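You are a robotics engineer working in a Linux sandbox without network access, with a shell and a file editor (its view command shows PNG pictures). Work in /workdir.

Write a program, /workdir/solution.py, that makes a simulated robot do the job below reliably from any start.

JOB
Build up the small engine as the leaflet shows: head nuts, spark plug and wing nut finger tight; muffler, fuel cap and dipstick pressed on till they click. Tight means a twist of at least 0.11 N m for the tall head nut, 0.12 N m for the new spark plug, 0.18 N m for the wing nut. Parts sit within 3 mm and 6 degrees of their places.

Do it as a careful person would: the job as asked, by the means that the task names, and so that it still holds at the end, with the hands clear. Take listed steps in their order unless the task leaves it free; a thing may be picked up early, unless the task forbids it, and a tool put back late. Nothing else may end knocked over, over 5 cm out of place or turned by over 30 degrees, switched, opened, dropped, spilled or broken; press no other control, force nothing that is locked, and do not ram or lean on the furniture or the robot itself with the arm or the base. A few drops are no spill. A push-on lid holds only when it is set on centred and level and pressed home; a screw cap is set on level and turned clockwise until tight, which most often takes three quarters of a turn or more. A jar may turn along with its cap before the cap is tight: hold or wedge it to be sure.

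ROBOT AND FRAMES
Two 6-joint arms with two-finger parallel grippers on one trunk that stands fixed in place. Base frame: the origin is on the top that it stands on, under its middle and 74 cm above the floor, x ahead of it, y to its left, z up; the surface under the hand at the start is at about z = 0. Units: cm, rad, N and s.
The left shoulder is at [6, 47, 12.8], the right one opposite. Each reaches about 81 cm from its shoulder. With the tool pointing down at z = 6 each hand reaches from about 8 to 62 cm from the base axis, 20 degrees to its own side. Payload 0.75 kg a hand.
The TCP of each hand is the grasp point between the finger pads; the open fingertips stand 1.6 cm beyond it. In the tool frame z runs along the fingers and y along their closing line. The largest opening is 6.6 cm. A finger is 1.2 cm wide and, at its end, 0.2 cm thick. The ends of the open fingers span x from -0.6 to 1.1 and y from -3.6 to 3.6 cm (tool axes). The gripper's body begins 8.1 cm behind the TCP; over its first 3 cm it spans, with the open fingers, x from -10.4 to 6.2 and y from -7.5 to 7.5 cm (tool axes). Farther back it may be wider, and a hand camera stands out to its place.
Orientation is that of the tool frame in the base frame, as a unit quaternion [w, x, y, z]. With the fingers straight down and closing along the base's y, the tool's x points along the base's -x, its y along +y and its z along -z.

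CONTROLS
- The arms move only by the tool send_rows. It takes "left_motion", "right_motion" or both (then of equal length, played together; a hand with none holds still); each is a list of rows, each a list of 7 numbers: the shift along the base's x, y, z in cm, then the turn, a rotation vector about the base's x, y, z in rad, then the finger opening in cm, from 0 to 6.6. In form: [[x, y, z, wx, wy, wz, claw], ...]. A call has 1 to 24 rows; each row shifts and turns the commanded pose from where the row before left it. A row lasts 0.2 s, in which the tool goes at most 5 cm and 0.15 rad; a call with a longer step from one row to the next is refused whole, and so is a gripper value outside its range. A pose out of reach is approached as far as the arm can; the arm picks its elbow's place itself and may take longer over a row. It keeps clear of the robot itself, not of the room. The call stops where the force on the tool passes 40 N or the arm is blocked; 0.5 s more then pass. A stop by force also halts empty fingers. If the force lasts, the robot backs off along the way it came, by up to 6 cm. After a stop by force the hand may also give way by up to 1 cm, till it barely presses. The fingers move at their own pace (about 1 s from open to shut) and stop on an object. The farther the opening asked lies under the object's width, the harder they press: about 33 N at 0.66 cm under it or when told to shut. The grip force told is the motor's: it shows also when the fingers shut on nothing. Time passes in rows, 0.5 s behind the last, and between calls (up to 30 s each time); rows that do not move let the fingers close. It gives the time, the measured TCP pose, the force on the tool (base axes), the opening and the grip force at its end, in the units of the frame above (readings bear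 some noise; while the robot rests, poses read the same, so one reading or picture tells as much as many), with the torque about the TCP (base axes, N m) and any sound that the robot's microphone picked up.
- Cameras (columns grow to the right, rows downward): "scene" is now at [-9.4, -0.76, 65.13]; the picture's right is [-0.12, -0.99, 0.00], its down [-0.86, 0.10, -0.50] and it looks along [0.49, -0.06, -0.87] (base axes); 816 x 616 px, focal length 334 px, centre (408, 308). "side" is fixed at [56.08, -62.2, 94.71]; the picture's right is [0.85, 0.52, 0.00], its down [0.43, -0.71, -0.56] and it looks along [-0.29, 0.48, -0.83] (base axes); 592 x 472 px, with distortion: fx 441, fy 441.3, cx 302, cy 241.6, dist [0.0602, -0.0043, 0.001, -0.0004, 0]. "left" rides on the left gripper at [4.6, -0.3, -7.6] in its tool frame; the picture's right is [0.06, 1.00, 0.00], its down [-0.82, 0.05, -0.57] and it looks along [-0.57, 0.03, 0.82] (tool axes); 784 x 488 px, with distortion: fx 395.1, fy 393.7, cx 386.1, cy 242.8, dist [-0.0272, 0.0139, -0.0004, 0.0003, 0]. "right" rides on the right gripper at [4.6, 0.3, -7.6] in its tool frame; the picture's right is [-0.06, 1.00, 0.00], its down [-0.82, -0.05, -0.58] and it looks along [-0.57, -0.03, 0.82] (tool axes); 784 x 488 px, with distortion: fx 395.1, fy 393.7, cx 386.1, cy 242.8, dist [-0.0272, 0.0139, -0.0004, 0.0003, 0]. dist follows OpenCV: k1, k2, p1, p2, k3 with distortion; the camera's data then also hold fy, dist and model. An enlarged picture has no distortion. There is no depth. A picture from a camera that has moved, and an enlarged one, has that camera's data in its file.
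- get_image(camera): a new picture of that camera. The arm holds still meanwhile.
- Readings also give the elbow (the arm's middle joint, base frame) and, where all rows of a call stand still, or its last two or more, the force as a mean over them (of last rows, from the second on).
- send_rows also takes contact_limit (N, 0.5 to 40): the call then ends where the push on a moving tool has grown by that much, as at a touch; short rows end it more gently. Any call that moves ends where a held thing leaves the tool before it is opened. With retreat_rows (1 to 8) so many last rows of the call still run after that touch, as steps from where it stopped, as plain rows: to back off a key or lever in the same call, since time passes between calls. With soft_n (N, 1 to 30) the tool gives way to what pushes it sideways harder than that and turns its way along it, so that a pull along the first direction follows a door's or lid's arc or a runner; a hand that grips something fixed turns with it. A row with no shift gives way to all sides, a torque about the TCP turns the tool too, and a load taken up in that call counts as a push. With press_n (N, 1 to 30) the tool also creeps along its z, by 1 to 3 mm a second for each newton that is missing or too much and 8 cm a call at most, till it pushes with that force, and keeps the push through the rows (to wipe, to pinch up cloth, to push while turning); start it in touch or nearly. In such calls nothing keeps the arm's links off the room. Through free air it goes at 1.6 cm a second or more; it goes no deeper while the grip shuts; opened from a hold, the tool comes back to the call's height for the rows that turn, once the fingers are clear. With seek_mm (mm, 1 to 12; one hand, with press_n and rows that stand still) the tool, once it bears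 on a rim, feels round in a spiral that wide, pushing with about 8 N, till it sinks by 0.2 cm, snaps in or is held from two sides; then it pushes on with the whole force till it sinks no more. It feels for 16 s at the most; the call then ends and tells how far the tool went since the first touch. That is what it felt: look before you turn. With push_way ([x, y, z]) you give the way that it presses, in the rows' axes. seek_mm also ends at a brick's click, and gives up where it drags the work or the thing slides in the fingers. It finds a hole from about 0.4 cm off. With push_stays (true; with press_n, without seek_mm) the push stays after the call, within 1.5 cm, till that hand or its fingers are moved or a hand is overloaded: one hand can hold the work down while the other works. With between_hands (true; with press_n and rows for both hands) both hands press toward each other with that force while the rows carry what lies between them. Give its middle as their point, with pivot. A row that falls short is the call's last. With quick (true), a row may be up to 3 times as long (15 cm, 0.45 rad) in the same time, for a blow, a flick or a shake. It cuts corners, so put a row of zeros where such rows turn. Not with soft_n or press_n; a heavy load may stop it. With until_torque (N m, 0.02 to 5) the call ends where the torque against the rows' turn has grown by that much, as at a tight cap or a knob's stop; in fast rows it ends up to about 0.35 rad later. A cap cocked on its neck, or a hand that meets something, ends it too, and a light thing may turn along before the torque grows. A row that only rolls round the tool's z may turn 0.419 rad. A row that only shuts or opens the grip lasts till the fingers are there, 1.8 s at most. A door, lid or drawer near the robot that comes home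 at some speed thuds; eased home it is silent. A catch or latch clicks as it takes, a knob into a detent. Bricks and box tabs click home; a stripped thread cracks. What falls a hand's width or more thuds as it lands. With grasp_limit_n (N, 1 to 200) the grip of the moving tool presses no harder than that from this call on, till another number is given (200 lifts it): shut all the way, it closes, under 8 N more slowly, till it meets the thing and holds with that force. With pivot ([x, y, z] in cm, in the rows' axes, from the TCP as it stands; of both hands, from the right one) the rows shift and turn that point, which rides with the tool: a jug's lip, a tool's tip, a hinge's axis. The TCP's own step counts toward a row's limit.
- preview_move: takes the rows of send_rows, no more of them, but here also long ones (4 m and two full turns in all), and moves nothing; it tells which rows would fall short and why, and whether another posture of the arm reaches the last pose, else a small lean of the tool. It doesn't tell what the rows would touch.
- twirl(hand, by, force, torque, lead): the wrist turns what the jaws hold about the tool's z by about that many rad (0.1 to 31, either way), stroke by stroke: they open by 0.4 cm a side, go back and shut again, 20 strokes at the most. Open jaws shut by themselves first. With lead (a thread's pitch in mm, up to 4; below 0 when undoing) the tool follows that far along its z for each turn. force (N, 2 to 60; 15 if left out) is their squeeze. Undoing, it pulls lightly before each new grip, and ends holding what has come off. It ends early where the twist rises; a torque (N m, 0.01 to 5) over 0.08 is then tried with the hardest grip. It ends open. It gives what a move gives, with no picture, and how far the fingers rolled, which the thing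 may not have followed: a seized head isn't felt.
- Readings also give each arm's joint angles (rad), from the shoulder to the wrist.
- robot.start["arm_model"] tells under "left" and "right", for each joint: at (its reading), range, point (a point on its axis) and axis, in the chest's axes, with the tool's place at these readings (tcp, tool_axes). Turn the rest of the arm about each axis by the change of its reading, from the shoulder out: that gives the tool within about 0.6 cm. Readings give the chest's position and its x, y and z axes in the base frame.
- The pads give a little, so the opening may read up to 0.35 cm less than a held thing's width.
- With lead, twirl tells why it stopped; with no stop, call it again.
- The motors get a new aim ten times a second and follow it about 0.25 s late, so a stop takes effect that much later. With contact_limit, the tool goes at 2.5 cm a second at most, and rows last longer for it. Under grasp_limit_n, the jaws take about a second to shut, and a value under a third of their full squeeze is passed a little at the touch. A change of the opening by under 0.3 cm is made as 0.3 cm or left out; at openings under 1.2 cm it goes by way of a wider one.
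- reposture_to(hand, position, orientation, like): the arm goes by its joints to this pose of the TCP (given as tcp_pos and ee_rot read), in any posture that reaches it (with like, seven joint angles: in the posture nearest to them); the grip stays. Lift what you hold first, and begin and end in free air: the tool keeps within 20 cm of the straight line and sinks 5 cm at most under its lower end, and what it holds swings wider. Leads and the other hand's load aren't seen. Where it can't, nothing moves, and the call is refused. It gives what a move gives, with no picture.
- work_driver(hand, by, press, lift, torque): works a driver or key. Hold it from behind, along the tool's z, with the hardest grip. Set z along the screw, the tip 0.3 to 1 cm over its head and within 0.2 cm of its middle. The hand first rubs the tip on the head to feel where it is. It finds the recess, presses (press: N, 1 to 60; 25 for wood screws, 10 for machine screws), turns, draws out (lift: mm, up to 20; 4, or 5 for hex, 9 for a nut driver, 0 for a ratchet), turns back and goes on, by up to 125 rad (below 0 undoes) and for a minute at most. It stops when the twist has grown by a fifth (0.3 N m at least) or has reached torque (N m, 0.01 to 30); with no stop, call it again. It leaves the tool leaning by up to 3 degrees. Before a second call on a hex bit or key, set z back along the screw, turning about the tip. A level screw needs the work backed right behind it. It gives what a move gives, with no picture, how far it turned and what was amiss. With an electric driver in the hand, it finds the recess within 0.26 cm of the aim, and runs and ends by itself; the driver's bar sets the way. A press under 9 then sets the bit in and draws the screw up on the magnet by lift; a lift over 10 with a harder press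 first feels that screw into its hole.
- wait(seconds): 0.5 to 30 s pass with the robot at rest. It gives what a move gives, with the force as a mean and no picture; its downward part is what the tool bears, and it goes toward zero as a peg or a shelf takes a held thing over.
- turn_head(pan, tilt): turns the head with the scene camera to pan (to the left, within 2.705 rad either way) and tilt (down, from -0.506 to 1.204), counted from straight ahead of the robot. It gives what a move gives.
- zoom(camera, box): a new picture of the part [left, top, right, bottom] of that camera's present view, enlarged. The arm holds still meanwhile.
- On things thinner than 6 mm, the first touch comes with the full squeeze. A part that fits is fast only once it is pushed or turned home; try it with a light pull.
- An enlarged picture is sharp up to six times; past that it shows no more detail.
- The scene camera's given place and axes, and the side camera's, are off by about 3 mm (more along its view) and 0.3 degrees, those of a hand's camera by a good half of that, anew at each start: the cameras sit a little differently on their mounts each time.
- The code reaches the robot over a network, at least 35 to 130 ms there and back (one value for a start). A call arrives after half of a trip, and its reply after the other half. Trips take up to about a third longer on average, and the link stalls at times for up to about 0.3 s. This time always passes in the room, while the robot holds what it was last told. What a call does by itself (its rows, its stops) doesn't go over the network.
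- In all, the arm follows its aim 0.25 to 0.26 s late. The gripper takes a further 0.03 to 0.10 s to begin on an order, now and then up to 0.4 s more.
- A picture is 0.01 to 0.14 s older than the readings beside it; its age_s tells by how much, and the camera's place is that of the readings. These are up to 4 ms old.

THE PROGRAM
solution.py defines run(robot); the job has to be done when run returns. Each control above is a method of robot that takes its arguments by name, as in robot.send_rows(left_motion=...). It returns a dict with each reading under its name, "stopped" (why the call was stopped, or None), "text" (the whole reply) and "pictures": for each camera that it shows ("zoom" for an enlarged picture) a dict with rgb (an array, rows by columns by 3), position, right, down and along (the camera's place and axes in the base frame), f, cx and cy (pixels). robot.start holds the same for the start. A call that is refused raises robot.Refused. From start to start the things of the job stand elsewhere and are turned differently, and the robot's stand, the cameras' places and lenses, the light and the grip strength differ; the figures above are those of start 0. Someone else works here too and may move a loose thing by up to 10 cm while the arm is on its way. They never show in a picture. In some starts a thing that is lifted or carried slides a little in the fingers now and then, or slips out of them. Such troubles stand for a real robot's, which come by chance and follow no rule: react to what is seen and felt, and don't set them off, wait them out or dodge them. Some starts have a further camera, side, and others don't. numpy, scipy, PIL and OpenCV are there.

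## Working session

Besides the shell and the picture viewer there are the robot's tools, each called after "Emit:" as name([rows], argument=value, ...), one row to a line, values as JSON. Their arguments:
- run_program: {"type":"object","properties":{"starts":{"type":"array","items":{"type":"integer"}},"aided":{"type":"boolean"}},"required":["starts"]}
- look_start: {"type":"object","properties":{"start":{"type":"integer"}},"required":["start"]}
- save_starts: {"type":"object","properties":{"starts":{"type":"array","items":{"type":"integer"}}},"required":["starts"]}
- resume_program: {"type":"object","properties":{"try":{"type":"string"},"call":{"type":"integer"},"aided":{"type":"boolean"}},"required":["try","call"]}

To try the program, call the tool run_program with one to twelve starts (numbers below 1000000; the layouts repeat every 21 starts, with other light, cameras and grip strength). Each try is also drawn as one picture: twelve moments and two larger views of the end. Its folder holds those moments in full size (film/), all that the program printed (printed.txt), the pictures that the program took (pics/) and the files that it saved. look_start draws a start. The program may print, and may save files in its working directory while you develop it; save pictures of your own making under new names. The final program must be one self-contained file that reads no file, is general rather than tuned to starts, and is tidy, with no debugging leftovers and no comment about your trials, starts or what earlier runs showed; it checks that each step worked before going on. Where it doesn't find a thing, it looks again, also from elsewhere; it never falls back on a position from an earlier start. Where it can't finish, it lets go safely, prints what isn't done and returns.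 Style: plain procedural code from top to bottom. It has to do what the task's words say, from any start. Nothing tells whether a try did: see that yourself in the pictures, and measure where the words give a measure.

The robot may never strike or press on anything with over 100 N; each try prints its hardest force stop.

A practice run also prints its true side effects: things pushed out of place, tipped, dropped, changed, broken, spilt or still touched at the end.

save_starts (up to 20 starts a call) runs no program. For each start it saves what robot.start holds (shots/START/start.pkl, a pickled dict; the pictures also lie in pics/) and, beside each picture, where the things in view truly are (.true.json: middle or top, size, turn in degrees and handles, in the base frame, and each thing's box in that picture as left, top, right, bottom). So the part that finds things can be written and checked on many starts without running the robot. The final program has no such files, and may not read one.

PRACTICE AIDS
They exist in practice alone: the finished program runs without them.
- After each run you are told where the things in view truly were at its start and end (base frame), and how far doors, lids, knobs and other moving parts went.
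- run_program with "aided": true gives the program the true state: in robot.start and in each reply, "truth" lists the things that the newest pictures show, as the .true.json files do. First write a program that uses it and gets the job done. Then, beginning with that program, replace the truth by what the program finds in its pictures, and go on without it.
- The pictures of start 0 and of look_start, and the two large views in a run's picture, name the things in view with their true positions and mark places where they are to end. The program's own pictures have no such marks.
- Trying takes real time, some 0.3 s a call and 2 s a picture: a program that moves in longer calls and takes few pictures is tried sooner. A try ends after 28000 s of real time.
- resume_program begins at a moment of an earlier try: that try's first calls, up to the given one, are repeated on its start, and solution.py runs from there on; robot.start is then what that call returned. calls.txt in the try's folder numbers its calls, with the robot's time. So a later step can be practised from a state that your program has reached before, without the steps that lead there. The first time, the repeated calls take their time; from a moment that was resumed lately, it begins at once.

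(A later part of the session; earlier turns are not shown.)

```bash
cd /workdir && cat src/e_vision.py src/f_things.py
```

```text
# ---------------------------------------------------------------- fitting shapes to pictures

RAY_STEPS = np.cumsum(np.linspace(0.07, 0.45, 56))


def make_view(picture, frame=None):
    """A picture with its camera; hulls and things list what may stand in the way."""
    if frame is None:
        axes = np.array([picture['right'], picture['down'], picture['along']]).T
        frame = pose(picture['position'], Rotation.from_matrix(axes).as_matrix())
    return SimpleNamespace(rgb=picture['rgb'], frame=frame, levels={}, hulls=[], things=[],
                           focal=np.array([picture['f'], picture.get('fy', picture['f'])]),
                           centre=np.array([picture['cx'], picture['cy']]) - 0.5,
                           dist=np.array(picture.get('dist', np.zeros(5)), float),
                           size=np.array(picture['rgb'].shape[1::-1]))


def project(view, points):
    local = place(inverse(view.frame), points)
    depth = np.maximum(local[..., 2], 1e-3)
    x, y = local[..., 0] / depth, local[..., 1] / depth
    k1, k2, p1, p2, _ = view.dist
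    r2 = np.minimum(x * x + y * y, 4.0)
    bend = 1 + k1 * r2 + k2 * r2 * r2
    return np.stack([x * bend + 2 * p1 * x * y + p2 * (r2 + 2 * x * x),
                     y * bend + p1 * (r2 + 2 * y * y) + 2 * p2 * x * y], -1) * view.focal + view.centre


def in_picture(view, pixels, border=4):
    return ((pixels > border) & (pixels < view.size - 1 - border)).all(-1)


def pixels_per_cm(view, point):
    return view.focal[0] / max(place(inverse(view.frame), point)[2], 1.0)


def level_image(view, level):
    """The logarithm of the picture, halved in size so many times."""
    if level not in view.levels:
        view.levels[level] = cv2.pyrDown(level_image(view, level - 1)) if level else \
            cv2.GaussianBlur(np.log(view.rgb.astype(np.float32) + 16), (0, 0), 0.7)
    return view.levels[level]


def sample(image, pixels):
    flat = pixels.reshape(len(pixels), -1, 2).astype(np.float32)
    values = cv2.remap(image, flat, None, cv2.INTER_LINEAR, borderMode=cv2.BORDER_REPLICATE)
    return values.reshape(pixels.shape[:-1] + image.shape[2:])


def hidden_by_shape(shape, frame, points, eye):
    points, eye = place(inverse(frame), points), place(inverse(frame), eye)
    ways = unit(eye - points)
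    ahead = np.einsum('ij,ij->i', shape.middle - points, ways)
    near = (norm(points + ways * np.maximum(ahead, 0)[:, None] - shape.middle, axis=1) < shape.size)
    start = np.maximum(ahead[near] - shape.size, 0)[:, None]
    steps = RAY_STEPS[RAY_STEPS < 2 * shape.size]
    rays = points[near, None] + ways[near, None] * (start + steps)[..., None]
    near[near] = distance_to(shape, rays).min(1) < -0.2 * shape.step
    return near


def hidden_by_hull(planes, points, eye):
    height, rate = points @ planes[:, :3].T + planes[:, 3], (eye - points) @ planes[:, :3].T
    cut = -height / np.where(np.abs(rate) < 1e-9, 1e-9, rate)
    return np.where(rate < 0, cut, 0).max(1).clip(0) < np.where(rate >= 0, cut, 1).min(1).clip(max=1)


def unhidden(view, points, border=4):
    """Which of the points the view shows."""
    eye = view.frame[:3, 3]
    seen = in_picture(view, project(view, points), border)
    for planes in view.hulls:
        seen[seen] = ~hidden_by_hull(planes, points[seen], eye)
    for shape, frame in view.things:
        seen[seen] = ~hidden_by_shape(shape, frame, points[seen], eye)
    return seen


def own_edges(shape, frame, eye, most):
    """Edge samples, in the shape's frame, that the shape itself doesn't hide."""
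    eye = place(inverse(frame), eye)
    grazed, real = contour(shape.flanks, eye)
    edges = np.vstack([shape.creases, grazed[real]])
    edges = edges[np.abs(distance_to(shape, edges[:, :3])) < 0.6 * shape.step]
    edges = edges[norm(np.cross(edges[:, 3:], unit(eye - edges[:, :3])), axis=1) > 0.25]
    edges = edges[np.linspace(0, len(edges) - 1, min(len(edges), most)).astype(int)]
    return edges[~hidden_by_shape(shape, np.eye(4), edges[:, :3], eye)]


def visible_edges(shape, frame, view, most=2500):
    edges = own_edges(shape, frame, view.frame[:3, 3], most)
    return edges[unhidden(view, place(frame, edges[:, :3]))]


def edge_pixels(view, frame, edges):
    """Where edge samples fall in the picture, and their normals there."""
    pixels = project(view, place(frame, edges[:, :3]))
    tangents = unit(project(view, place(frame, edges[:, :3] + 0.01 * edges[:, 3:])) - pixels)
    return pixels, tangents[:, ::-1] * [-1, 1]


def seek_edges(view, pixels, normals, reach):
    """The offset along each normal to the likeliest edge within reach, and how sure that edge is."""
    level = int(np.clip(np.log2(reach / 4), 0, 3))
    pitch = max(reach / 6, 0.5)
    count = int(np.ceil(reach / pitch)) + 2
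    offsets = np.arange(-count, count + 1) * pitch
    line = (pixels[:, None] + normals[:, None] * offsets[:, None]) / 2 ** level
    aside = 1.2 * (normals[:, ::-1] * [-1, 1])[:, None]
    image = level_image(view, level)
    before, middle, after = (sample(image, line + k * aside) for k in (-1, 0, 1))
    profile = before + middle + after
    slope = norm(profile[:, 2:] - profile[:, :-2], axis=-1) / (6 * pitch / 2 ** level)
    askew = norm(after - before, axis=-1)[:, 2:-2] / 2.4
    left, peak, right = slope[:, :-2], slope[:, 1:-1], slope[:, 2:]
    sure = (peak > left) * (peak >= right) * peak ** 2 / (peak ** 2 + 6 * askew ** 2 + 0.035 ** 2)
    merit = sure * peak ** 0.3 * np.exp(-(offsets[2:-2] / reach) ** 2)
    best = np.arange(len(pixels)), merit.argmax(1)
    fine = (left - right)[best] / np.minimum(2 * (left - 2 * peak + right)[best], -1e-9)
    return offsets[2:-2][best[1]] + pitch * fine.clip(-0.5, 0.5), sure[best]


def freedom(pivot, shifts, turns, axes=np.eye(3)):
    """How uncertain a pose is: the spreads along and about three axes through a pivot."""
    twists = np.zeros((6, 6))
    twists[:3, :3], twists[3:, 3:] = axes * shifts, axes * turns
    return SimpleNamespace(pivot=np.array(pivot, float), twists=twists)


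def moved(frame, free, amounts):
    twist = free.twists @ amounts
    return shifted(turned(frame, twist[3:], free.pivot), twist[:3])


def edge_rates(view, points, normals, free):
    """How many pixels each point moves along its normal for each of the freedoms."""
    base = project(view, points)
    gradient = np.stack([((project(view, points + 1e-3 * axis) - base) * normals).sum(1) * 1e3
                         for axis in np.eye(3)], 1)
    return np.c_[gradient, np.cross(points - free.pivot, gradient)] @ free.twists


def fit(shape, start, views, free, reaches, amounts=None, most=2500):
    """Fits a shape's pose to the edges in some views; each reach (cm) gives a finer round."""
    amounts = np.zeros(6) if amounts is None else np.array(amounts, float)
    information, score, count = np.eye(6), 0.0, 0
    for stage, reach in enumerate(reaches):
        frame = moved(start, free, amounts)
        if stage in (0, len(reaches) // 2):
            samples = [(view, visible_edges(shape, frame, view, most)) for view in views]
        rows = []
        for view, edges in samples:
            if len(edges) >= 8:
                points = place(frame, edges[:, :3])
                scale = pixels_per_cm(view, np.median(points, 0))
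                span = max(reach * scale, 1.6)
                pixels, normals = edge_pixels(view, frame, edges)
                offsets, sure = seek_edges(view, pixels, normals, span)
                noise = np.hypot(0.3, 0.008 * scale) * np.sqrt(1 + len(edges) / 60) + 0.1 * span
                rows.append(np.c_[edge_rates(view, points, normals, free), offsets, sure,
                                  np.tile([span, noise, np.hypot(0.8, 0.025 * scale)], (len(edges), 1))])
        if not rows:
            break
        rows = np.vstack(rows)
        rates, (offsets, sure, span, noise, tolerance) = rows[:, :6], rows[:, 6:].T
        change = np.zeros(6)
        for width in (0.7, 0.5, 0.35, 0.3):
            weights = sure / (1 + ((offsets - rates @ change) / (width * span)) ** 2) ** 2 / noise ** 2
            information = np.eye(6) + (rates.T * weights) @ rates
            change = np.linalg.solve(information, (rates.T * weights) @ offsets - amounts)
        amounts += change
        score = np.mean(sure * np.exp(-0.5 * ((offsets - rates @ change) / tolerance) ** 2))
        count = len(rows)
    return SimpleNamespace(frame=moved(start, free, amounts), amounts=amounts, score=score, count=count,
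                           free=free, information=information)


def direction_image(view, level):
    """The doubled angle of the edges in the picture, as complex numbers of length one at most."""
    if ('direction', level) not in view.levels:
        image = level_image(view, level)
        gradient = (cv2.Sobel(image, -1, 1, 0) + 1j * cv2.Sobel(image, -1, 0, 1)) / 8
        doubled = (gradient ** 2).sum(-1) / ((np.abs(gradient) ** 2).sum(-1) + 0.05 ** 2)
        view.levels['direction', level] = cv2.GaussianBlur(
            np.dstack([doubled.real, doubled.imag]), (0, 0), 0.8).view(np.complex64)[..., 0]
    return view.levels['direction', level]


def slide_scores(view, pixels, normals, level, reach):
    """How well edge samples match the picture for each shift up to reach (pixels of that level)."""
    image = direction_image(view, level)
    cells = np.round(pixels / 2 ** level).astype(int)
    low, high = cells.min(0) - reach, cells.max(0) + reach + 1
    patch = cv2.warpAffine(image[..., None].view(np.float32), np.c_[np.eye(2), -low], tuple(high - low),
                           flags=cv2.INTER_NEAREST)
    stencil = np.zeros((*(high - low - 2 * reach)[::-1], 2), np.float32)
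    doubled = (normals @ [1, 1j]) ** 2
    np.add.at(stencil, tuple((cells - low - reach).T[::-1]), np.c_[doubled.real, doubled.imag])
    return cv2.matchTemplate(patch, stencil, cv2.TM_CCORR) / len(pixels)


def best_shifts(scores, level, count):
    """The highest peaks of slide_scores, as (score, shift in pixels)."""
    rows, columns = np.nonzero(scores == cv2.dilate(scores, np.ones((3, 3))))
    order = np.argsort(-scores[rows, columns])[:count]
    return [(scores[rows[k], columns[k]], (np.array([columns[k], rows[k]]) - len(scores) // 2) * 2 ** level)
            for k in order]


def amounts_for_shift(view, point, free, shift):
    """The least unlikely change of pose that moves a point by a shift in the picture."""
    rates = edge_rates(view, np.array([point, point]), np.eye(2), free)
    return rates.T @ np.linalg.solve(rates @ rates.T + np.eye(2), shift)


def search(shape, starts, views, free, reach, tries=3, most=2500):
    """Fits a shape that may be up to reach (cm) off one of some starting poses in the first view."""
    view, peaks = views[0], []
    middle = place(starts[0], shape.middle)
    scale = pixels_per_cm(view, middle)
    grain = np.clip(shape.size / 30, 0.04, 0.16)
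    level = int(np.clip(round(np.log2(grain * scale)), 0, 3))
    for start in starts:
        edges = visible_edges(shape, start, view, min(most, 1200))
        if len(edges) >= 8:
            scores = slide_scores(view, *edge_pixels(view, start, edges), level, int(reach * scale / 2 ** level) + 1)
            peaks += [(score, start, amounts_for_shift(view, middle, free, shift))
                      for score, shift in best_shifts(scores, level, tries)]
    peaks = sorted(peaks, key=lambda peak: -peak[0])[:tries] or [(0, starts[0], None)]
    reaches = (grain * np.array([4, 3, 2, 1.4, 1, 0.7, 0.5])).clip(0.04)
    fits = [fit(shape, start, views, free, reaches, amounts, most)
            for score, start, amounts in peaks if score >= min(0.65 * peaks[0][0], peaks[0][0])]
    return max(fits, key=lambda result: result.score - 0.002 * result.amounts @ result.amounts)


# ---------------------------------------------------------------- the engine (origin under its deck)

DECK = 15.9
STUDS = [(-3.0, 4.0), (3.6, -4.0), (3.0, 4.0), (-3.6, -4.0)]
SEATS = {'intake valve': (-1.6, -2.6, 1.34), 'exhaust valve': (1.6, -2.6, 1.14)}
NECK, OIL_TUBE, CARBURETTOR, SPIGOT = (1.2, 11.2), (-6.8, 7.0), (-3.0, -10.5), (6.6, -8.8)


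def engine_solids():
    solids = [prism(oblong(-8.5, 8.5, -11.5, 13.5), 0, 0.4),
              prism(oblong(-5.0, 5.0, -6.5, 6.5, 1.0), 0.3, 9.0, edges=False),
              prism(oblong(-4.6, 4.6, -5.1, 5.1, 1.0), 8.5, DECK - 0.5, edges=False),
              prism(oblong(-4.7, 4.7, -5.2, 5.2, 1.0), DECK - 0.6, DECK),
              rod(2.34, DECK - 0.15, DECK + 1, (0, 1.3), hollow=True, edges=False),
              rod(2.32, DECK - 1, DECK, (0, 1.3))]
    solids += [prism(polygon(0.58, 6, (x, y)), 0.3, 0.96) for x in (-7.2, 7.2) for y in (-10.2, 12.2)]
    for x, y, radius in SEATS.values():
        solids += [lathe([(0, 9), (0.33, 9), (0.33, DECK - 1.2), (radius, DECK - 0.2), (radius, 17), (0, 17)],
                         (x, y), hollow=True, edges=False), ring(radius, DECK, (x, y))]
    for stud in STUDS[:2]:
        solids += [rod(0.6, DECK - 0.7, 17, stud, hollow=True, edges=False), ring(0.6, DECK, stud)]
    solids += [lathe([(0, 15), (0.38, 15), (0.38, 19.0), (0.29, 19.13), (0, 19.13)], stud) for stud in STUDS]
    return solids + [
        prism(oblong(-4.9, 5.2, 7.4, 14.7, 1.0), 7.5, 14.3, edges=False),
        rod(1.54, 10, 15, NECK, hollow=True, edges=False),
        lathe([(1.54, 13.8), (1.84, 13.8), (1.84, 15.6), (1.54, 15.6)], NECK),
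        lathe([(0.6, 4), (0.98, 4), (0.98, 13.4), (0.6, 13.4)], OIL_TUBE),
        lathe([(0, 8.5), (1.7, 8.5), (2.0, 10.35), (1.6, 10.65), (1.6, 14.7), (2.02, 14.7), (2.02, 14.9),
               (0.28, 14.9), (0.28, 20.0), (0.18, 20.1), (0, 20.1)], CARBURETTOR),
        pipe(1.2, (*CARBURETTOR, 12.5), (-3, -4, 12.5), edges=False),
        lathe([(0, 12.4), (1.34, 12.4), (1.34, 12.7), (0.86, 12.7), (0.86, 14.3), (0.76, 14.4), (0, 14.4)], SPIGOT),
        pipe(0.85, (*SPIGOT, 12.5), (*SPIGOT, 11), edges=False),
        pipe(0.85, (*SPIGOT, 11), (2.5, -4.5, 11.5), edges=False),
        pipe(5.4, (-7.05, 0, 6.3), (-4.85, 0, 6.3)),
        pipe(4.0, (-8.7, 0, 6.3), (-7, 0, 6.3), edges=False),
        pipe(0.6, (-7.7, -2.6, 11.4), (-7.7, -5.4, 9.4), edges=False),
        pipe(0.4, (5.6, 8, 7.8), (5.6, -6, 8), edges=False), pipe(0.4, (5.6, -6, 8), (-2, -10, 9), edges=False),
        pipe(1.0, (4, 0, 6.3), (8.4, 0, 6.3), edges=False)]


# ---------------------------------------------------------------- the parts (origin at the foot, z up as fitted)

PLUG_HOLE = (0.0, -1.2)
HEAD_FOOT = DECK + 0.2
BOSS, FINS, FIN_PITCH = 2.0, 3.0, 0.88


def valve_solids(radius):
    return [lathe([(0, 0), (0.2, 0), (0.29, 0.12), (0.29, 5.88), (radius, 6.8), (radius, 7), (0, 7)])]


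def gasket_solids():
    holes = [(0.64, stud) for stud in STUDS] + [(2.35, (0, 1.3)), (2.0, (0, -1.4)), (1.27, (-1.6, -2.6)), (1.27, (1.6, -2.6))]
    return [prism(oblong(-4.7, 4.7, -5.2, 5.2, 1.0), 0, 0.2)] + \
        [solid for radius, at in holes for solid in (rod(radius, -1, 1, at, hollow=True, edges=False), ring(radius, 0.2, at))]


def head_solids():
    solids = [prism(oblong(-4.7, 4.7, -5.2, 5.2, 1.0), 0, 1.0)]
    for y in FIN_PITCH * np.arange(-5.5, 6):
        spans = [(-1.5, 1.5)] if abs(y) > 3 else [(-4.5, -1.2), (1.2, 4.5)] if y < 0 else [(-4.5, 4.5)]
        solids += [prism(oblong(*span, y - 0.12, y + 0.12), 0.8, FINS) for span in spans]
    for at, inner, outer, top in [*zip(STUDS, (0.62, 0.62, 0.44, 0.44), [1.1] * 4, [BOSS] * 4), (PLUG_HOLE, 0.72, 1.35, FINS)]:
        solids += [rod(inner, -1, 4, at, hollow=True, edges=False), lathe([(inner, 0), (outer, 0), (outer, top), (inner, top)], at)]
    return solids


def wing_nut_solids():
    wing = np.array([(0.65, 0.1), (1.2, 0.35), (1.8, 1.25), (1.6, 2.0), (0.95, 1.9), (0.65, 0.8)])
    return [lathe([(0.33, 0), (0.75, 0), (0.75, 0.92), (0.33, 0.92)])] + \
        [prism(wing * [side, 1], -0.19, 0.19, pose(rotation=about_x(90 * DEG))) for side in (-1, 1)]


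SOLIDS = {
    'engine': engine_solids(),
    'intake valve': valve_solids(1.2),
    'exhaust valve': valve_solids(1.0),
    'dowel sleeve': [lathe([(0.44, 0), (0.5, 0), (0.6, 0.16), (0.6, 1.24), (0.5, 1.4), (0.44, 1.4)])],
    'gasket': gasket_solids(),
    'head': head_solids(),
    'head nut': [rod(1.05, 0, 0.25), prism(polygon(0.866, 6), 0.1, 2.8), rod(0.43, -1, 4, hollow=True, edges=False),
                 ring(0.43, 2.8), ring(0.43, 0)],
    'spark plug': [lathe([(0, 0), (0.65, 0), (0.65, 1.3), (0, 1.3)]), prism(polygon(1.21, 6), 1.3, 2.8),
                   lathe([(0, 2.7), (0.62, 2.7), (0.6, 6.4), (0.3, 6.4), (0.3, 7.2), (0, 7.2)])],
    'pan': [lathe([(0.32, 0), (2.9, 0), (2.9, 1.3), (2.75, 1.3), (2.75, 0.2), (0.32, 0.2)])],
    'element': [lathe([(1.4, 0), (2.55, 0), (2.55, 3.6), (1.4, 3.6)]), ring(2.53, 0.38), ring(2.53, 3.22)],
    'lid': [lathe([(2.7, 0), (2.9, 0), (2.9, 0.9), (2.76, 1.2), (0.34, 1.2), (0.34, 1.0), (2.7, 1.0)])],
    'wing nut': wing_nut_solids(),
    'strainer': [lathe([(0, 0), (1.2, 0), (1.33, 0.25), (1.33, 3.0), (1.7, 3.0), (1.7, 3.2), (1.12, 3.2), (1.12, 0.3), (0, 0.3)])],
    'fuel cap': [lathe([(1.9, 0), (2.3, 0), (2.3, 1.75), (0, 1.75), (0, 1.45), (1.9, 1.45)])],
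    'dipstick': [lathe([(0, 0), (0.19, 0), (0.19, 7.0), (0.56, 7.4), (0.56, 8.2), (1.16, 8.2), (1.16, 10.0), (0.87, 10.4), (0, 10.4)])],
    'muffler': [lathe([(0.88, 0), (1.33, 0), (1.33, 1.88), (2.07, 2.68), (2.07, 6.8), (1.55, 7.5), (0, 7.5), (0, 1.8), (0.88, 1.8)])],
    'rack': [prism(oblong(-2.6, 2.6, -7.5, 12.5), 0, 4.1)],
    'stand': [prism(oblong(-3.6, 3.6, y - 0.45, y + 0.45), 0, 1.2) for y in (-2.5, 2.5)] + [prism(oblong(-0.8, 0.8, -2.5, 2.5), 0, 0.6)],
}


@lru_cache(None)
def shape_of(name):
    """The fine shape, for the pictures."""
    size = max(np.ptp(solid_box(solid), axis=0).max() for solid in SOLIDS[name])
    return build(SOLIDS[name], np.clip(size / 40, 0.1, 0.3), np.clip(size / 100, 0.05, 0.15), 0.3)


@lru_cache(None)
def bulk_of(name):
    """The coarse shape, for keeping clear."""
    return build(SOLIDS[name], 0.8, 0.3 if name in ('engine', 'rack') else 0.2, 5.0 if name == 'engine' else 3.0)


def kind(seats, entry, let_go, grips, rests, folds=0, spread=0.8, squeeze=200):
    """What the job needs to know of a kind of part.

    seats: its places on the engine. entry, let_go: how high above the seat it first meets the engine, and is let go.
    grips: (place, heading of the closing line, width, how far out on the fingers). rests: the tilts at which it may lie.
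    folds: its symmetry, 0 if round. spread: how far the fingers open to let go. squeeze: the hardest grip that it bears.
    """
    return SimpleNamespace(seats=[pose(seat) for seat in seats], entry=entry, let_go=let_go, grips=grips,
                           rests=rests, folds=folds, spread=spread, squeeze=squeeze)


def across(width, *heights_and_depths):
    return [((0, 0, height), 90, width, depth) for height, depth in heights_and_depths]


KINDS = {
    'intake valve': kind([(*SEATS['intake valve'][:2], DECK - 7)], 6.0, 4.4, across(0.58, (3.4, 1.2), (3.9, 1.2)), [82.3, 180], spread=2.4),
    'exhaust valve': kind([(*SEATS['exhaust valve'][:2], DECK - 7)], 6.0, 4.4, across(0.58, (3.4, 1.2), (3.9, 1.2)), [84, 180], spread=2.0),
    'dowel sleeve': kind([(*stud, DECK - 0.7) for stud in STUDS[:2]], 3.93, 0.4, across(1.2, (1.0, 1.2)), [0, 90]),
    'gasket': kind([(0, 0, DECK)], 3.23, 0.35, [((0, 4.42, 0.1), 90, 1.55, 1.3), ((0, -4.3, 0.1), 90, 1.8, 1.3),
                                                ((3.52, 1.3, 0.1), 0, 2.35, 1.3), ((-3.52, 1.3, 0.1), 0, 2.35, 1.3)], [0], 1, 0.6, 15),
    'head': kind([(0, 0, HEAD_FOOT)], 3.03, 0.0, across(4.64, (2.7, 1.3)), [0], 1, 0.3),
    'head nut': kind([(*stud, HEAD_FOOT + BOSS) for stud in STUDS], 1.03, 0.4, across(1.73, (1.9, 1.15), (1.9, 0.6)), [0, 97, 180], 6),
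    'spark plug': kind([(*PLUG_HOLE, HEAD_FOOT + FINS - 1.3)], 1.3, 0.6, across(2.3, (2.2, 1.1)), [0, 90], 6),
    'pan': kind([(*CARBURETTOR, 14.9)], 5.2, 0.0, across(5.8, (0.8, 1.1)), [0, 180]),
    'element': kind([(*CARBURETTOR, 15.1)], 5.0, 0.0, across(5.1, (3.2, 1.0)), [0, 90], squeeze=15),
    'lid': kind([(*CARBURETTOR, 17.7)], 1.4, 0.0, across(5.8, (0.65, 1.2)), [0, 180]),
    'wing nut': kind([(*CARBURETTOR, 18.9)], 1.2, 0.5, [((0, 0, 1.25), 0, 3.6, 1.15)], [0, 90], 2),
    'strainer': kind([(*NECK, 12.6)], 3.0, 0.5, across(3.4, (3.1, 1.2)), [0, 97, 180], squeeze=15),
    'fuel cap': kind([(*NECK, 14.35)], 1.25, 0.3, across(4.6, (1.1, 1.0)), [0, 180]),
    'dipstick': kind([(*OIL_TUBE, 5.2)], 8.2, 0.4, across(2.32, (9.2, 0.9)), [83]),
    'muffler': kind([(*SPIGOT, 12.7)], 1.7, 0.5, across(4.14, (4.2, 0.7), (5.6, 0.7)), [0, 90, 180]),
}
```

```bash
cd /workdir && cat src/g_world.py src/h_motion.py src/i_grasps.py
```

```text
# ---------------------------------------------------------------- what is known of the robot and the room

world = SimpleNamespace()
FIRST_ERROR = {'scene': 4, 'left': 10, 'right': 22}
ERROR_SPREADS = np.r_[1e3, 1e3, 0.1, 1.0,  # the engine's place and turn
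                      0.3, 0.3, 0.5, [0.3 * DEG] * 3,  # the scene camera
                      ([0.025] * 6 + [0.15] * 3 + [0.2 * DEG] * 3) * 2]  # each arm's joints and camera


class Trouble(Exception):
    """Something didn't go as planned."""


def ask(control, **arguments):
    reply = getattr(world.robot, control)(**arguments)
    if 'time_s' in reply:
        world.reading = reply
    return reply


def read_tool(hand):
    return pose(world.reading[hand + '_tcp_pos'], Rotation.from_quat(np.roll(world.reading[hand + '_ee_rot'], -1)).as_matrix())


def joint_errors(hand):
    return world.errors[FIRST_ERROR[hand]:][:6]


def joints_now(hand):
    return backward(hand, read_tool(hand)) + joint_errors(hand)


def tool_now(hand):
    return forward(hand, joints_now(hand))


def width_now(hand):
    return world.reading[hand + '_gripper_width']


def engine_pose(errors):
    return pose(errors[:3], about_z(errors[3]))


def camera_pose(camera, read, errors):
    """Where a camera truly is when its pose reads so."""
    errors = errors[FIRST_ERROR[camera]:]
    if camera in HANDS:
        mount = world.arms[camera].mount
        read, errors = forward(camera, backward(camera, read @ inverse(mount)) + errors[:6]) @ mount, errors[6:]
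    return read @ pose(errors[:3], turn(errors[3:6]))


def sighting_misfit(sighting, errors):
    expected = inverse(camera_pose(sighting.camera, sighting.read, errors)) @ engine_pose(errors)
    change = inverse(sighting.seen) @ expected
    return sighting.weight @ np.r_[place(change, UP * DECK) - UP * DECK, turn_vector(change[:3, :3])]


def calibrate():
    """Finds the errors of the readings that best explain all sightings of the engine."""
    for _ in range(2):
        normal, pull = np.diag(ERROR_SPREADS ** -2), -world.errors / ERROR_SPREADS ** 2
        for sighting in world.sightings:
            first = FIRST_ERROR[sighting.camera]
            used = np.r_[:4, first:first + (12 if sighting.camera in HANDS else 6)]
            misfit = sighting_misfit(sighting, world.errors)
            if sighting.rates is None or len(world.sightings) < 12:
                sighting.rates = np.array([(sighting_misfit(sighting, world.errors + 1e-5 * step) - misfit) / 1e-5
                                           for step in np.eye(len(pull))[used]])
            trust = 1 / (1 + sighting.settled * (misfit @ misfit) / 30)
            normal[np.ix_(used, used)] += trust * sighting.rates @ sighting.rates.T
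            pull[used] -= trust * sighting.rates @ misfit
        world.errors = world.errors + np.linalg.solve(normal, pull)
    world.engine = engine_pose(world.errors)


def things(without=()):
    """The name and pose of everything that stands about or is held."""
    found = [('engine', world.engine)] + world.furniture
    for part in world.parts:
        if part.frame is not None and not any(part is other for other in without):
            found.append((part.name, tool_now(part.hand) @ part.in_hand if part.hand else part.frame))
    return found


def look(camera, at=None, half=12.0):
    """A new view, enlarged round a point if one is given."""
    if at is None:
        picture = ask('get_image', camera=camera)['pictures'][camera]
    else:
        whole = world.whole_scene
        size = whole.size / np.clip(whole.size[1] / (2 * half * pixels_per_cm(whole, at)), 1.2, 6)
        corner = np.clip(project(whole, at) - size / 2, 0, whole.size - size)
        picture = ask('zoom', camera=camera, box=[int(v) for v in (*corner, *(corner + size))])['pictures']['zoom']
    view = make_view(picture)
    view.camera, view.read = camera, view.frame
    view.frame = camera_pose(camera, view.read, world.errors)
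    for hand in HANDS:
        elbow, wrist, tool = arm_links(hand, joints_now(hand))
        pieces = [place(tool, piece) for piece in hand_pieces(width_now(hand))]
        view.hulls += [hull_planes(piece, 0.12) for piece in pieces[:6]] if hand == camera else \
            [hull_planes(piece, 0.3) for piece in pieces + [link_corners(elbow, wrist, 3.2), link_corners(SHOULDER[hand], elbow, 4.5)]]
    return view


def hide_behind(views, without=(), engine=True):
    """Tells the views which things may stand in the way of the one sought."""
    for view in views:
        view.things = [(bulk_of(name), frame) for name, frame in things(without)[not engine:]]
    return views


def sight_engine(view, reach=0.25):
    """Fits the engine in a view, learns from it, and gives the engine's pose as that view shows it."""
    hide_behind([view], engine=False)
    shifts, turns = np.array([reach] * 3) * 0.6, np.array([reach] * 3) * (0.025 if view.camera in HANDS else 0.008)
    free = freedom(place(world.engine, UP * DECK), shifts, turns, world.engine[:3, :3])
    result = search(shape_of('engine'), [world.engine], [view], free, reach) if reach > 0.5 else \
        fit(shape_of('engine'), world.engine, [view], free, [0.25, 0.2, 0.15, 0.1, 0.07, 0.05])
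    if result.score < 0.38 or result.count < 120:
        return None
    spread = np.diag(np.r_[shifts, turns])
    doubt = spread @ np.linalg.inv(result.information - 0.999 * np.eye(6)) @ spread + np.diag([0.02] * 3 + [0.1 * DEG] * 3) ** 2
    seen = inverse(view.frame) @ result.frame
    world.sightings.append(SimpleNamespace(camera=view.camera, read=view.read, seen=seen, rates=None, settled=reach <= 0.5,
                                           weight=np.linalg.cholesky(np.linalg.inv(doubt)).T))
    calibrate()
    view.frame = camera_pose(view.camera, view.read, world.errors)
    return view.frame @ seen


# ---------------------------------------------------------------- keeping clear

JOINT_LOW = np.array([-2.9, -1.6, 0.42, -2.6, 0.22, -3.0])
JOINT_HIGH = np.array([2.9, 1.15, 3.02, 2.6, 2.14, 3.0])
POSTS = [((0, 0), 2.6, 70), ((0, 0), 5.5, 5)] + \
    [(SHOULDER[hand][:2], radius, top) for hand in HANDS for radius, top in ((10.2, 2.2), (7.0, 17))]
REST_POSTURE = np.array([0, -0.75, 1.95, 0, 1.85, 0])
FAR = 5.0


def in_range(joints):
    return ((joints > JOINT_LOW) & (joints < JOINT_HIGH)).all(-1)


def room_around(centres, radii, obstacles, floor=True):
    """The least distance of each set of balls (sets, balls, 3) from the table, the robot's posts and the obstacles."""
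    x, y, z = np.moveaxis(centres, -1, 0)
    room = np.minimum(z if floor else FAR, FAR) + 0 * z
    low, high = centres.min((0, 1)), centres.max((0, 1))
    for (px, py), radius, top in POSTS:
        if (low[:2] - radius - FAR < (px, py)).all() and (high[:2] + radius + FAR > (px, py)).all():
            room = np.minimum(room, np.maximum(np.hypot(x - px, y - py) - radius, z - top))
    for name, frame in obstacles:
        bulk = bulk_of(name)
        corners = place(frame, list(product(*zip(bulk.low, bulk.high))))
        first, last = corners.min(0), corners.max(0)
        if (first < high).all() and (last > low).all():
            near = (z < last[2]) & (x > first[0]) & (x < last[0]) & (y > first[1]) & (y < last[1])
            distance = distance_to(bulk, place(inverse(frame), centres[near]))
            room[near] = np.minimum(room[near], np.where(distance < bulk.margin - 1e-3, distance, FAR))
    return (room - radii).min(1)


def arm_room(hand, joints, opening, obstacles):
    """How far the hand and the forearm stay from the obstacles in each of some postures."""
    elbow, wrist, tool = arm_links(hand, joints)
    balls = hand_balls(opening)
    forearm = wrist[:, None] + (elbow - wrist)[:, None] * np.linspace(0, 0.6, 6)[:, None]
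    return np.minimum(room_around(place(tool, balls[:, :3]), balls[:, 3], obstacles), room_around(forearm, 3.5, obstacles) * 2)


def part_room(name, frames, obstacles, floor=True):
    points = bulk_of(name).creases[:, :3]
    return room_around(place(frames, points[::1 + len(points) // 150]), 0.0, obstacles, floor)


def held_by(hand):
    return next((part for part in world.parts if part.hand == hand), None)


def path_room(hand, path):
    part = held_by(hand)
    obstacles = things([part])
    room = arm_room(hand, path, world.arms[hand].opening if part is None else width_now(hand), obstacles)
    return room if part is None else np.minimum(room, part_room(part.name, forward(hand, path) @ part.in_hand, obstacles))


# ---------------------------------------------------------------- moving

def dead_band(hand, joints):
    """The middle and half width of the band by which each joint trails its aim, from weight and friction."""
    elbow, wrist, tool = arm_links(hand, joints)
    outward = np.array([np.cos(joints[0]), np.sin(joints[0]), 0])
    elbow, wrist, tip = (np.array([elbow, wrist, tool[:3, 3]]) - SHOULDER[hand]) @ outward
    shoulder_load, elbow_load = 0.081 * elbow + 0.084 * wrist + 0.03 * tip, 0.084 * wrist + 0.03 * tip - 0.114 * elbow
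    return (1e-3 * np.array([0, -2.7 * shoulder_load, -3.2 * elbow_load, 0, -0.5, 0]),
            1e-3 * np.array([4.5, max(2.0 * abs(shoulder_load), 4), 2.1 * abs(elbow_load), 3.3, 1.5, 3.5]))


def aim_for(hand, joints, ways=0):
    middle, half = dead_band(hand, joints)
    return joints - joint_errors(hand) + middle + ways * half + world.arms[hand].bias


def retake(hand):
    """Sets the aim, which is unknown after a stop, to where the arm stands."""
    arm = world.arms[hand]
    arm.aim = aim_for(hand, joints_now(hand))
    target = forward(hand, arm.aim)
    ask('reposture_to', hand=hand, position=target[:3, 3].tolist(), like=world.reading[hand + '_joint angles'],
        orientation=np.roll(Rotation.from_matrix(target[:3, :3]).as_quat(), 1).tolist())


def rows_through(hand, aims, opening):
    """Rows that lead the aim through these joint angles, each with the aim at its end."""
    rows, last = [], world.arms[hand].aim
    for aim in aims:
        step = difference(forward(hand, last), forward(hand, aim))
        count = int(max(norm(step[:3]) / 4.7, norm(step[3:]) / 0.143)) + 1
        ends = np.linspace(last, aim, count + 1)
        tools = forward(hand, ends)
        rows += [([*difference(a, b).tolist(), float(opening)], end) for a, b, end in zip(tools, tools[1:], ends[1:])]
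        last = aim
    return rows


def play(hand, path, free=True, **limits):
    """Moves through true joint angles, a row each, leading every joint by its friction; tells if it got through."""
    arm = world.arms[hand]
    anchor, ways, aims = joints_now(hand), np.zeros(6), []
    for joints in path:
        moving = np.abs(joints - anchor) > 7e-4
        ways, anchor = np.where(moving, np.sign(joints - anchor), ways), np.where(moving, joints, anchor)
        aims.append(aim_for(hand, joints, ways))
    rows = rows_through(hand, aims, arm.opening)
    for first in range(0, len(rows), 24):
        batch = rows[first:first + 24]
        reply = ask('send_rows', **{hand + '_motion': [row for row, _ in batch]}, **limits)
        arm.aim = batch[-1][1]
        if reply['stopped'] or any('out of reach' in key for key in reply):
            retake(hand)
            return False
    if free:
        lag = np.clip(path[-1] - joints_now(hand), -0.04, 0.04)
        arm.bias = np.clip(arm.bias + lag * np.clip(np.abs(lag) * 100, 0.3, 0.9), -0.06, 0.06)
    return True


def set_fingers(hand, opening, **limits):
    world.arms[hand].opening = float(np.clip(opening, 0, 6.6))
    ask('send_rows', **{hand + '_motion': [[0.0] * 6 + [world.arms[hand].opening]] * 2}, **limits)


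def line(start, end, count):
    step = difference(start, end)
    return np.array([pose(start[:3, 3] + share * step[:3], turn(share * step[3:]) @ start[:3, :3])
                     for share in np.arange(1, count + 1) / count])


def glide(hand, target, pace=1.0, free=True, **limits):
    """Moves the tool along a straight line, by so many cm a row."""
    start = tool_now(hand)
    step = difference(start, target)
    path = backward(hand, line(start, target, int(max(norm(step[:3]), 15 * norm(step[3:])) / pace) + 1))
    if np.abs(np.diff(np.vstack([joints_now(hand), path]), axis=0)).max() > 0.6:
        raise Trouble('the wrist is at its limit')
    return play(hand, path, free, **limits)


def settle(hand, target, tolerance=0.05, point=(0, 0, 0)):
    """Corrects the pose till a point of the tool is within tolerance of its place."""
    for _ in range(7):
        now = tool_now(hand)
        if norm(place(now, point) - place(target, point)) < tolerance and norm(difference(now, target)[3:]) < 0.012:
            break
        if not glide(hand, target):
            raise Trouble('the arm was held up')


def raised(hand, joints, height):
    """The posture with the hand that much higher, and drawn in as far as the reach asks."""
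    _, wrist, tool = arm_links(hand, joints)
    offset = wrist + UP * height - SHOULDER[hand]
    widest = np.sqrt(max(max(57.0, norm(wrist - SHOULDER[hand])) ** 2 - offset[2] ** 2, 1))
    offset[:2] *= min(1, widest / norm(offset[:2]))
    return np.clip(backward(hand, shifted(tool, offset + SHOULDER[hand] - wrist)), JOINT_LOW, JOINT_HIGH) if height else joints


def rows_along(hand, corners):
    """Postures, a row each, along a path with corners; slow near its ends and corners."""
    path = []
    for start, end in zip(corners, corners[1:]):
        tools = forward(hand, np.linspace(start, end, 7))
        steps = np.array([difference(a, b) for a, b in zip(tools, tools[1:])])
        count = int(6 * max(norm(steps[:, :3], axis=1).max() / 3.6, norm(steps[:, 3:], axis=1).max() / 0.115)) + 2
        speeds = np.r_[0.5, np.ones(count - 2), 0.4]
        path += list(start + (np.cumsum(speeds) / speeds.sum())[:, None] * (end - start)) * bool(np.abs(end - start).max() > 1e-6)
    return np.array(path or corners[-1:])


def travel(hand, goal):
    """Goes to a posture by the lowest way that keeps clear of everything."""
    start, best = joints_now(hand), (-np.inf, None)
    ends = np.array([start, goal])
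    end_rooms = path_room(hand, ends)
    for up, down in sorted(product((0, 4, 9, 15, 22, 30), repeat=2), key=sum):
        path = rows_along(hand, [start, raised(hand, start, up), raised(hand, goal, down), goal])
        dense = np.vstack([path, (path + np.vstack([start, path[:-1]])) / 2])
        from_ends = norm(forward(hand, dense)[:, None, :3, 3] - forward(hand, ends)[:, :3, 3], axis=-1)
        spare = (path_room(hand, dense) - np.minimum(end_rooms - 0.2 + 0.2 * from_ends, 1.8).min(1)).min()
        best = max(best, (spare, path), key=lambda way: way[0])
        if spare >= 0:
            break
    if best[0] < -0.8:
        raise Trouble('there is no free way')
    if not play(hand, best[1]):
        raise Trouble('the arm was held up')


def park(hand):
    if np.abs(joints_now(hand) - REST_POSTURE).max() > 0.1:
        travel(hand, REST_POSTURE)


def take_over(hand):
    """Sends the other arm out of the way."""
    park(HANDS[hand == 'left'])


# ---------------------------------------------------------------- choosing grasps

SPINS = pose(rotation=spins(2, np.arange(24) * 15 * DEG))
LEANS = np.arange(-180, 180, 7.5) * DEG


def backed(tool, distance):
    return tool @ pose(-UP * distance)


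@lru_cache(None)
def grasps_of(name):
    """The ways to hold a part: the tool's pose in the part's frame, the width, and the distance from the part's axis."""
    grasps = []
    for (at, closing, width, depth), lean, flip in product(KINDS[name].grips, LEANS, range(1 + (KINDS[name].folds == 1))):
        tool = backed(pose(at, about_z((closing - 90 + 180 * flip) * DEG) @ about_y(np.pi - lean)), depth)
        if distance_to(shape_of(name), place(tool, hand_balls(width + 0.1)[:, :3])).min() > -0.1:
            grasps.append(SimpleNamespace(tool=tool, width=width, lean=lean, at=np.array(at, float)))
    return grasps


def alike(name, frame, any_spin=False):
    """The poses of a part that come to the same thing."""
    folds = KINDS[name].folds
    return frame @ SPINS[::24 if folds == 1 else 12 if folds == 2 and not any_spin else 1]


def posture_cost(joints):
    """Grows where the arm is stretched, folded, twisted or near a limit."""
    q = np.moveaxis(joints, -1, 0)
    cost = 8 * (0.8 - q[2]).clip(0) ** 2 + 4 * (q[2] - 2.6).clip(0) ** 2 + 3 * (0.7 - q[4]).clip(0) ** 2 + \
        0.12 * q[3] ** 2 + 0.03 * q[5] ** 2 + 10 * (np.abs(q[5]) - 2.7).clip(0) ** 2
    return np.where(in_range(joints), cost, np.inf)


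def visit_costs(hand, tools):
    """The cost of the postures for each series of poses (series, poses, 4, 4), and those postures."""
    joints = backward(hand, tools)
    smooth = np.abs(np.diff(joints, axis=1)).max((1, 2), initial=0) < 1.0
    return np.where(smooth, posture_cost(joints).max(1), np.inf), joints


def with_room(hand, costs, joints, opening, obstacles, least=0.06):
    """Adds the cost of tight places to those costs."""
    costs, possible = costs.copy(), np.isfinite(costs)
    if possible.any():
        room = arm_room(hand, joints[possible].reshape(-1, 6), opening, obstacles).reshape(possible.sum(), -1).min(1)
        costs[possible] += np.where(room > least, 0.25 / (room.clip(0) + 0.15), np.inf)
    return costs


def open_width(name, grasp):
    return min(grasp.width + (0.3 if name == 'head' else 1.0), 6.6)


def pick_poses(tools):
    return np.stack([backed(tools, 4.5), backed(tools, 2), tools, shifted(tools, UP * 2)], 1)


def put_poses(tools, rise):
    return np.stack([shifted(tools, UP * rise), shifted(tools, UP * rise / 2), tools, backed(tools, 2.5)], 1)


def plan_move(part, target, rise, hands=HANDS, grasps=None):
    """The best grasp to take a part from where it is to a target pose, to which it comes down by rise."""
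    kind, obstacles, options = KINDS[part.name], things([part]), []
    for hand, grasp in product(hands, grasps or grasps_of(part.name)):
        picks, puts = alike(part.name, part.frame) @ grasp.tool, alike(part.name, target, True) @ grasp.tool
        picking, putting = visit_costs(hand, pick_poses(picks)), visit_costs(hand, put_poses(puts, rise))
        awkward = 1.5 * (picks[:, 2, 2] + 1) + 6 * picks[:, 2, 1] ** 2 + 1.5 * (puts[0, 2, 2] + 1) + \
            [sum(norm(tool - bad) < 2.0 for bad in part.failed) * 1.5 for tool in picks[:, :3].reshape(len(picks), -1) * ([4, 4, 4, 1] * 3)]
        picking = np.where((picks[:, 2, 2] < -0.45) & (np.abs(picks[:, 2, 1]) < 0.45), picking[0] + awkward, np.inf), picking[1]
        options.append((picking[0].min() + putting[0].min(), hand, grasp, picks, picking, puts, putting))
    best = SimpleNamespace(cost=np.inf)
    for bound, hand, grasp, picks, picking, puts, putting in sorted(options, key=lambda option: option[0]):
        if bound + 0.3 >= best.cost:
            break
        pick_costs = with_room(hand, *picking, open_width(part.name, grasp), obstacles)
        if pick_costs.min() + putting[0].min() < best.cost:
            put_costs = with_room(hand, *putting, min(grasp.width + kind.spread, 6.6), obstacles)
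            if pick_costs.min() + put_costs.min() < best.cost:
                best = SimpleNamespace(cost=pick_costs.min() + put_costs.min(), hand=hand, grasp=grasp, target=target, rise=rise,
                                       pick=picks[pick_costs.argmin()], put=puts[put_costs.argmin()])
    return best
```

```bash
cd /workdir && cat dev.py devtruth.py t_plan.py solution.py pfit.py; ls start0 start0/pics runs/008_start0 | head -60
```

```text
import glob, pickle, json, time, sys
def load_src(g, upto='z'):
    for f in sorted(glob.glob('/workdir/src/*.py')):
        if f.split('/')[-1][0]<=upto: exec(compile(open(f).read(),f,'exec'),g)
load_src(globals())
np.set_printoptions(precision=3,suppress=True,linewidth=170)
from montage import montage
from cam import loadcam, loadrun
def draw(view,items,scale=1,crop=None,gain=1.0,label=None):
    """items: (shape,frame[,colour]); crop: (point, half size cm)"""
    im=cv2.convertScaleAbs(view.rgb[:,:,::-1],alpha=gain); o=np.zeros(2)
    if crop is not None:
        c=project(view,np.array(crop[0],float)); r=crop[1]*pixels_per_cm(view,np.array(crop[0],float)); scale=crop[2]/(2*r); o=c-r
        im=cv2.warpAffine(im,np.c_[np.eye(2)*scale,-o*scale],(crop[2],crop[2]),flags=cv2.INTER_CUBIC)
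    else: im=cv2.warpAffine(im,np.c_[np.eye(2)*scale,[0,0]],tuple((view.size*scale).astype(int)),flags=cv2.INTER_CUBIC)
    for it in items:
        e=visible_edges(it[0],it[1],view)
        for u in (project(view,place(it[1],e[:,:3]))-o)*scale: cv2.circle(im,(int(u[0]*16),int(u[1]*16)),14,it[2] if len(it)>2 else (0,255,0),-1,cv2.LINE_AA,4)
    if label: cv2.putText(im,label,(4,18),0,0.55,(255,255,0),2)
    return im
exec(open('/workdir/devtruth.py').read())
NAMES={'intake valve':'intake valve','exhaust valve':'exhaust valve','dowel sleeve':'dowel sleeve','copper head gasket':'gasket','cylinder head':'head','tall head nut':'head nut','new spark plug':'spark plug','air cleaner pan':'pan','pleated element':'element','air cleaner lid':'lid','wing nut':'wing nut','tank strainer':'strainer','muffler':'muffler','fuel cap':'fuel cap','dipstick':'dipstick'}
def truth_frame(t):
    n=NAMES.get(t['name'])
    if n is None: return None,None
    sh=shape_of(n); h=sh.high[2]-sh.margin; y=t['yaw']*DEG
    if t['tilt']<45: R=about_z(y+(np.pi/2 if n in('head','gasket') else 0))
    else: R=about_z(y-np.pi/2)@about_y(t['tilt']*DEG)@about_z(np.pi/2)
    return n,pose(np.array(t['centre'])-R[:,2]*h/2,R)
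def truth_parts(k):
    seen={}
    for f in glob.glob(f'/workdir/shots/{k}/pics/*.true.json'):
        for t in json.load(open(f))['things']: seen[(t['name'],tuple(t['centre']))]=t
    return [truth_frame(t) for t in seen.values() if t['name'] in NAMES]
from dev import *
EXY={1:(32,-2.5),4:(32,7.5),5:(32,-7.5),6:(27,2.5),8:(32,-7.5),10:(32,-7.5),12:(27,2.5),15:(32,-2.5),19:(27,7.5)}
for k in map(int,sys.argv[1:]):
    world.engine=pose((*EXY.get(k,(32,2.5)),0)); world.parts=[SimpleNamespace(name=n,frame=f,hand=None,failed=[]) for n,f in truth_parts(k)]
    world.furniture=[('stand',shifted(p.frame,[0,0,-1.2])) for p in world.parts if p.name=='gasket']+[('rack',pose((*p.frame[:2,3],0))) for p in world.parts if p.name=='spark plug']
    print('start',k)
    for n,K in KINDS.items():
        for p,seat in zip([p for p in world.parts if p.name==n],K.seats):
            t=time.time(); b=plan_move(p,shifted(world.engine@seat,UP*K.let_go),K.entry-K.let_go+1.5)
            print(f'  {n:14s}',p.frame[:2,3].round(),f'{b.cost:.2f}',*((b.hand,round(b.grasp.lean/DEG),backward(b.hand,b.pick).round(1),backward(b.hand,b.put).round(1)) if b.cost<1e9 else ()),round(time.time()-t,2))
            p.frame=world.engine@seat
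import sys; sys.path.insert(0,'/workdir')
from dev import *
def run(robot):
    rng=np.random.default_rng(0); log=[]
    def tool(r,h):
        q=r[h+'_ee_rot']; return pose(r[h+'_tcp_pos'],Rotation.from_quat(q[1:]+q[:1]).as_matrix())
    aim={}; cur={}
    def sync(h,T):
        q=Rotation.from_matrix(T[:3,:3]).as_quat(); r=robot.reposture_to(hand=h,position=list(T[:3,3]),orientation=[q[3],*q[:3]]); aim[h]=backward(h,T); cur[h]=tool(r,h)
        print(r['time_s'],'sync',(aim[h]-backward(h,cur[h]))*1e3,r['stopped'])
    def send(h,Q,tag):
        Ts=forward(h,np.vstack([aim[h],Q])); r=robot.send_rows(**{h+'_motion':[[*map(float,difference(a,b)),6.6] for a,b in zip(Ts,Ts[1:])]})
        if r['stopped'] or any('reach' in k for k in r): print(r['text'])
        aim[h]=np.array(Q[-1]); cur[h]=tool(r,h); log.append((tag,h,aim[h],cur[h],r['time_s'],r[h+'_ft_force'],r[h+'_wrist_torque'],r[h+'_joint angles']))
    def jm(h,q,tag):
        n=int(np.abs(q-aim[h]).max()/.06)+3; s=np.arange(1,n+1)/n
        Q=aim[h]+(q-aim[h])*s[:,None]
        for k in range(0,n,24): send(h,Q[k:k+24],tag)
    D=lambda y,l=0: about_z(y)@about_y(np.pi-l)
    sync('left',pose([25,40,28],D(0))); sync('right',pose([25,-40,28],D(0)))
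    W=np.array([6,11,8,5,4,7])*1e-3
    for h,T in (('right',pose([31,-6,24],D(1.0,.1))),('right',pose([25,-40,14],D(.3,.0))),('left',pose([31,6,25],D(-1,.7)))):
        if h=='left': jm('right',backward('right',pose([25,-40,28],D(0))),'park')
        jm(h,backward(h,shifted(T,[0,0,2])),'go')
        q0=backward(h,T)
        # slow ramps of all joints in both directions
        for rep in range(2):
          for sg in (1,-1):
            for k in range(10):
                send(h,[aim[h]+sg*np.array([.004,-.004,-.004,.004,.004,.004])]*(1+rep*2),f'ramp{rep}')
    pickle.dump(log,open('log.pkl','wb'))
from dev import *
from lib import tcp, CAM
def all_edges(solids,pitch,eye):
    S=[solid_edges(s,pitch) for s in solids if s.edges]; cr=np.vstack([s[0] for s in S]); fl=np.vstack([s[1] for s in S])
    return cr,fl
def edges_at(crfl,eye):
    g,real=contour(crfl[1],eye); return np.vstack([crfl[0],g]),np.r_[np.ones(len(crfl[0]),bool),real]
def refine(maker,P,names,obs,pitch,step,reaches,sig=0.3,verbose=True):
    """obs: list of dict(views=[...], frame=T0, free=freedom, a=amounts)"""
    P=dict(P); P0=dict(P)
    for reach in reaches:
        sh=build(maker(P),pitch,step,0.4); base=(sh.creases,sh.flanks); D=[]
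        for n in names:
            for e in (1e-5,-1e-5):
                Q=dict(P); Q[n]+=e; d=all_edges(maker(Q),pitch,None)
                if len(d[0])==len(base[0]) and len(d[1])==len(base[1]): break
            D.append((d,e))
        m=len(names); N=m+6*len(obs); rows=[];
        for k,o in enumerate(obs):
            T=moved(o['frame'],o['free'],o['a']); o['n']=0; sc_=[]
            for v in o['views']:
                eye=place(inverse(T),v.frame[:3,3]); E,real=edges_at(base,eye)
                idx=np.nonzero(real&(np.abs(distance_to(sh,E[:,:3]))<0.6*step)&(norm(np.cross(E[:,3:],unit(eye-E[:,:3])),axis=1)>0.25))[0]
                idx=idx[unhidden(v,place(T,E[idx,:3]))]; idx=idx[~hidden_by_shape(sh,np.eye(4),E[idx,:3],eye)]
                if len(idx)<8: continue
                pts=place(T,E[idx,:3]); s=pixels_per_cm(v,np.median(pts,0)); span=max(reach*s,1.6)
                px,nr=edge_pixels(v,T,E[idx]); off,sure=seek_edges(v,px,nr,span)
                J=np.zeros((len(idx),N)); J[:,m+6*k:m+6*k+6]=edge_rates(v,pts,nr,o['free'])
                for j,(d,e) in enumerate(D): J[:,j]=((project(v,place(T,edges_at(d,eye)[0][idx,:3]))-px)*nr).sum(1)/e
                rows.append(np.c_[J,off,sure,np.full(len(idx),span),np.full(len(idx),np.hypot(.3,.008*s)*2)]); o['n']+=len(idx)
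                sc_.append(np.mean(sure*np.exp(-.5*(off/np.hypot(.8,.025*s))**2)))
            o['score']=np.round(sc_,2)
        R=np.vstack(rows); J=R[:,:N]; off,sure,span,noise=R[:,N:].T; x=np.zeros(N)
        cur=np.r_[[P[n]-P0[n] for n in names],np.concatenate([o['a'] for o in obs])]; pr=np.r_[np.full(m,1/sig**2),np.ones(N-m)]
        for w in (.7,.5,.35,.3):
            W=sure/(1+((off-J@x)/(w*span))**2)**2/noise**2; H=np.diag(pr)+(J.T*W)@J; x=np.linalg.solve(H,(J.T*W)@off-pr*cur)
        for j,n in enumerate(names): P[n]+=x[j]
        for k,o in enumerate(obs): o['a']=o['a']+x[m+6*k:m+6*k+6]
    sd=np.sqrt(np.diag(np.linalg.inv(H)))
    if verbose: print(', '.join(f'{n}={P[n]:.3f}'+(f'(±{sd[j]:.2f})' if sd[j]>.02 else '') for j,n in enumerate(names)))
    return P
def hand_view(e):
    h=e['cam']; v=make_view(loadcam(e['f']))
    if h in('left','right'):
        T=tcp(e['r'],h); v.hulls=[hull_planes(place(T,p),0.15) for p in hand_pieces(e['r'][h+'_gripper_width'])[:4]]
    return v
runs/008_start0:
calls.txt
film
film.png
log.pkl
pics
printed.txt
solution.py

start0:
pics

start0/pics:
000_left.json
000_left.png
000_right.json
000_right.png
000_scene.json
000_scene.png
000_side.json
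000_side.png
```

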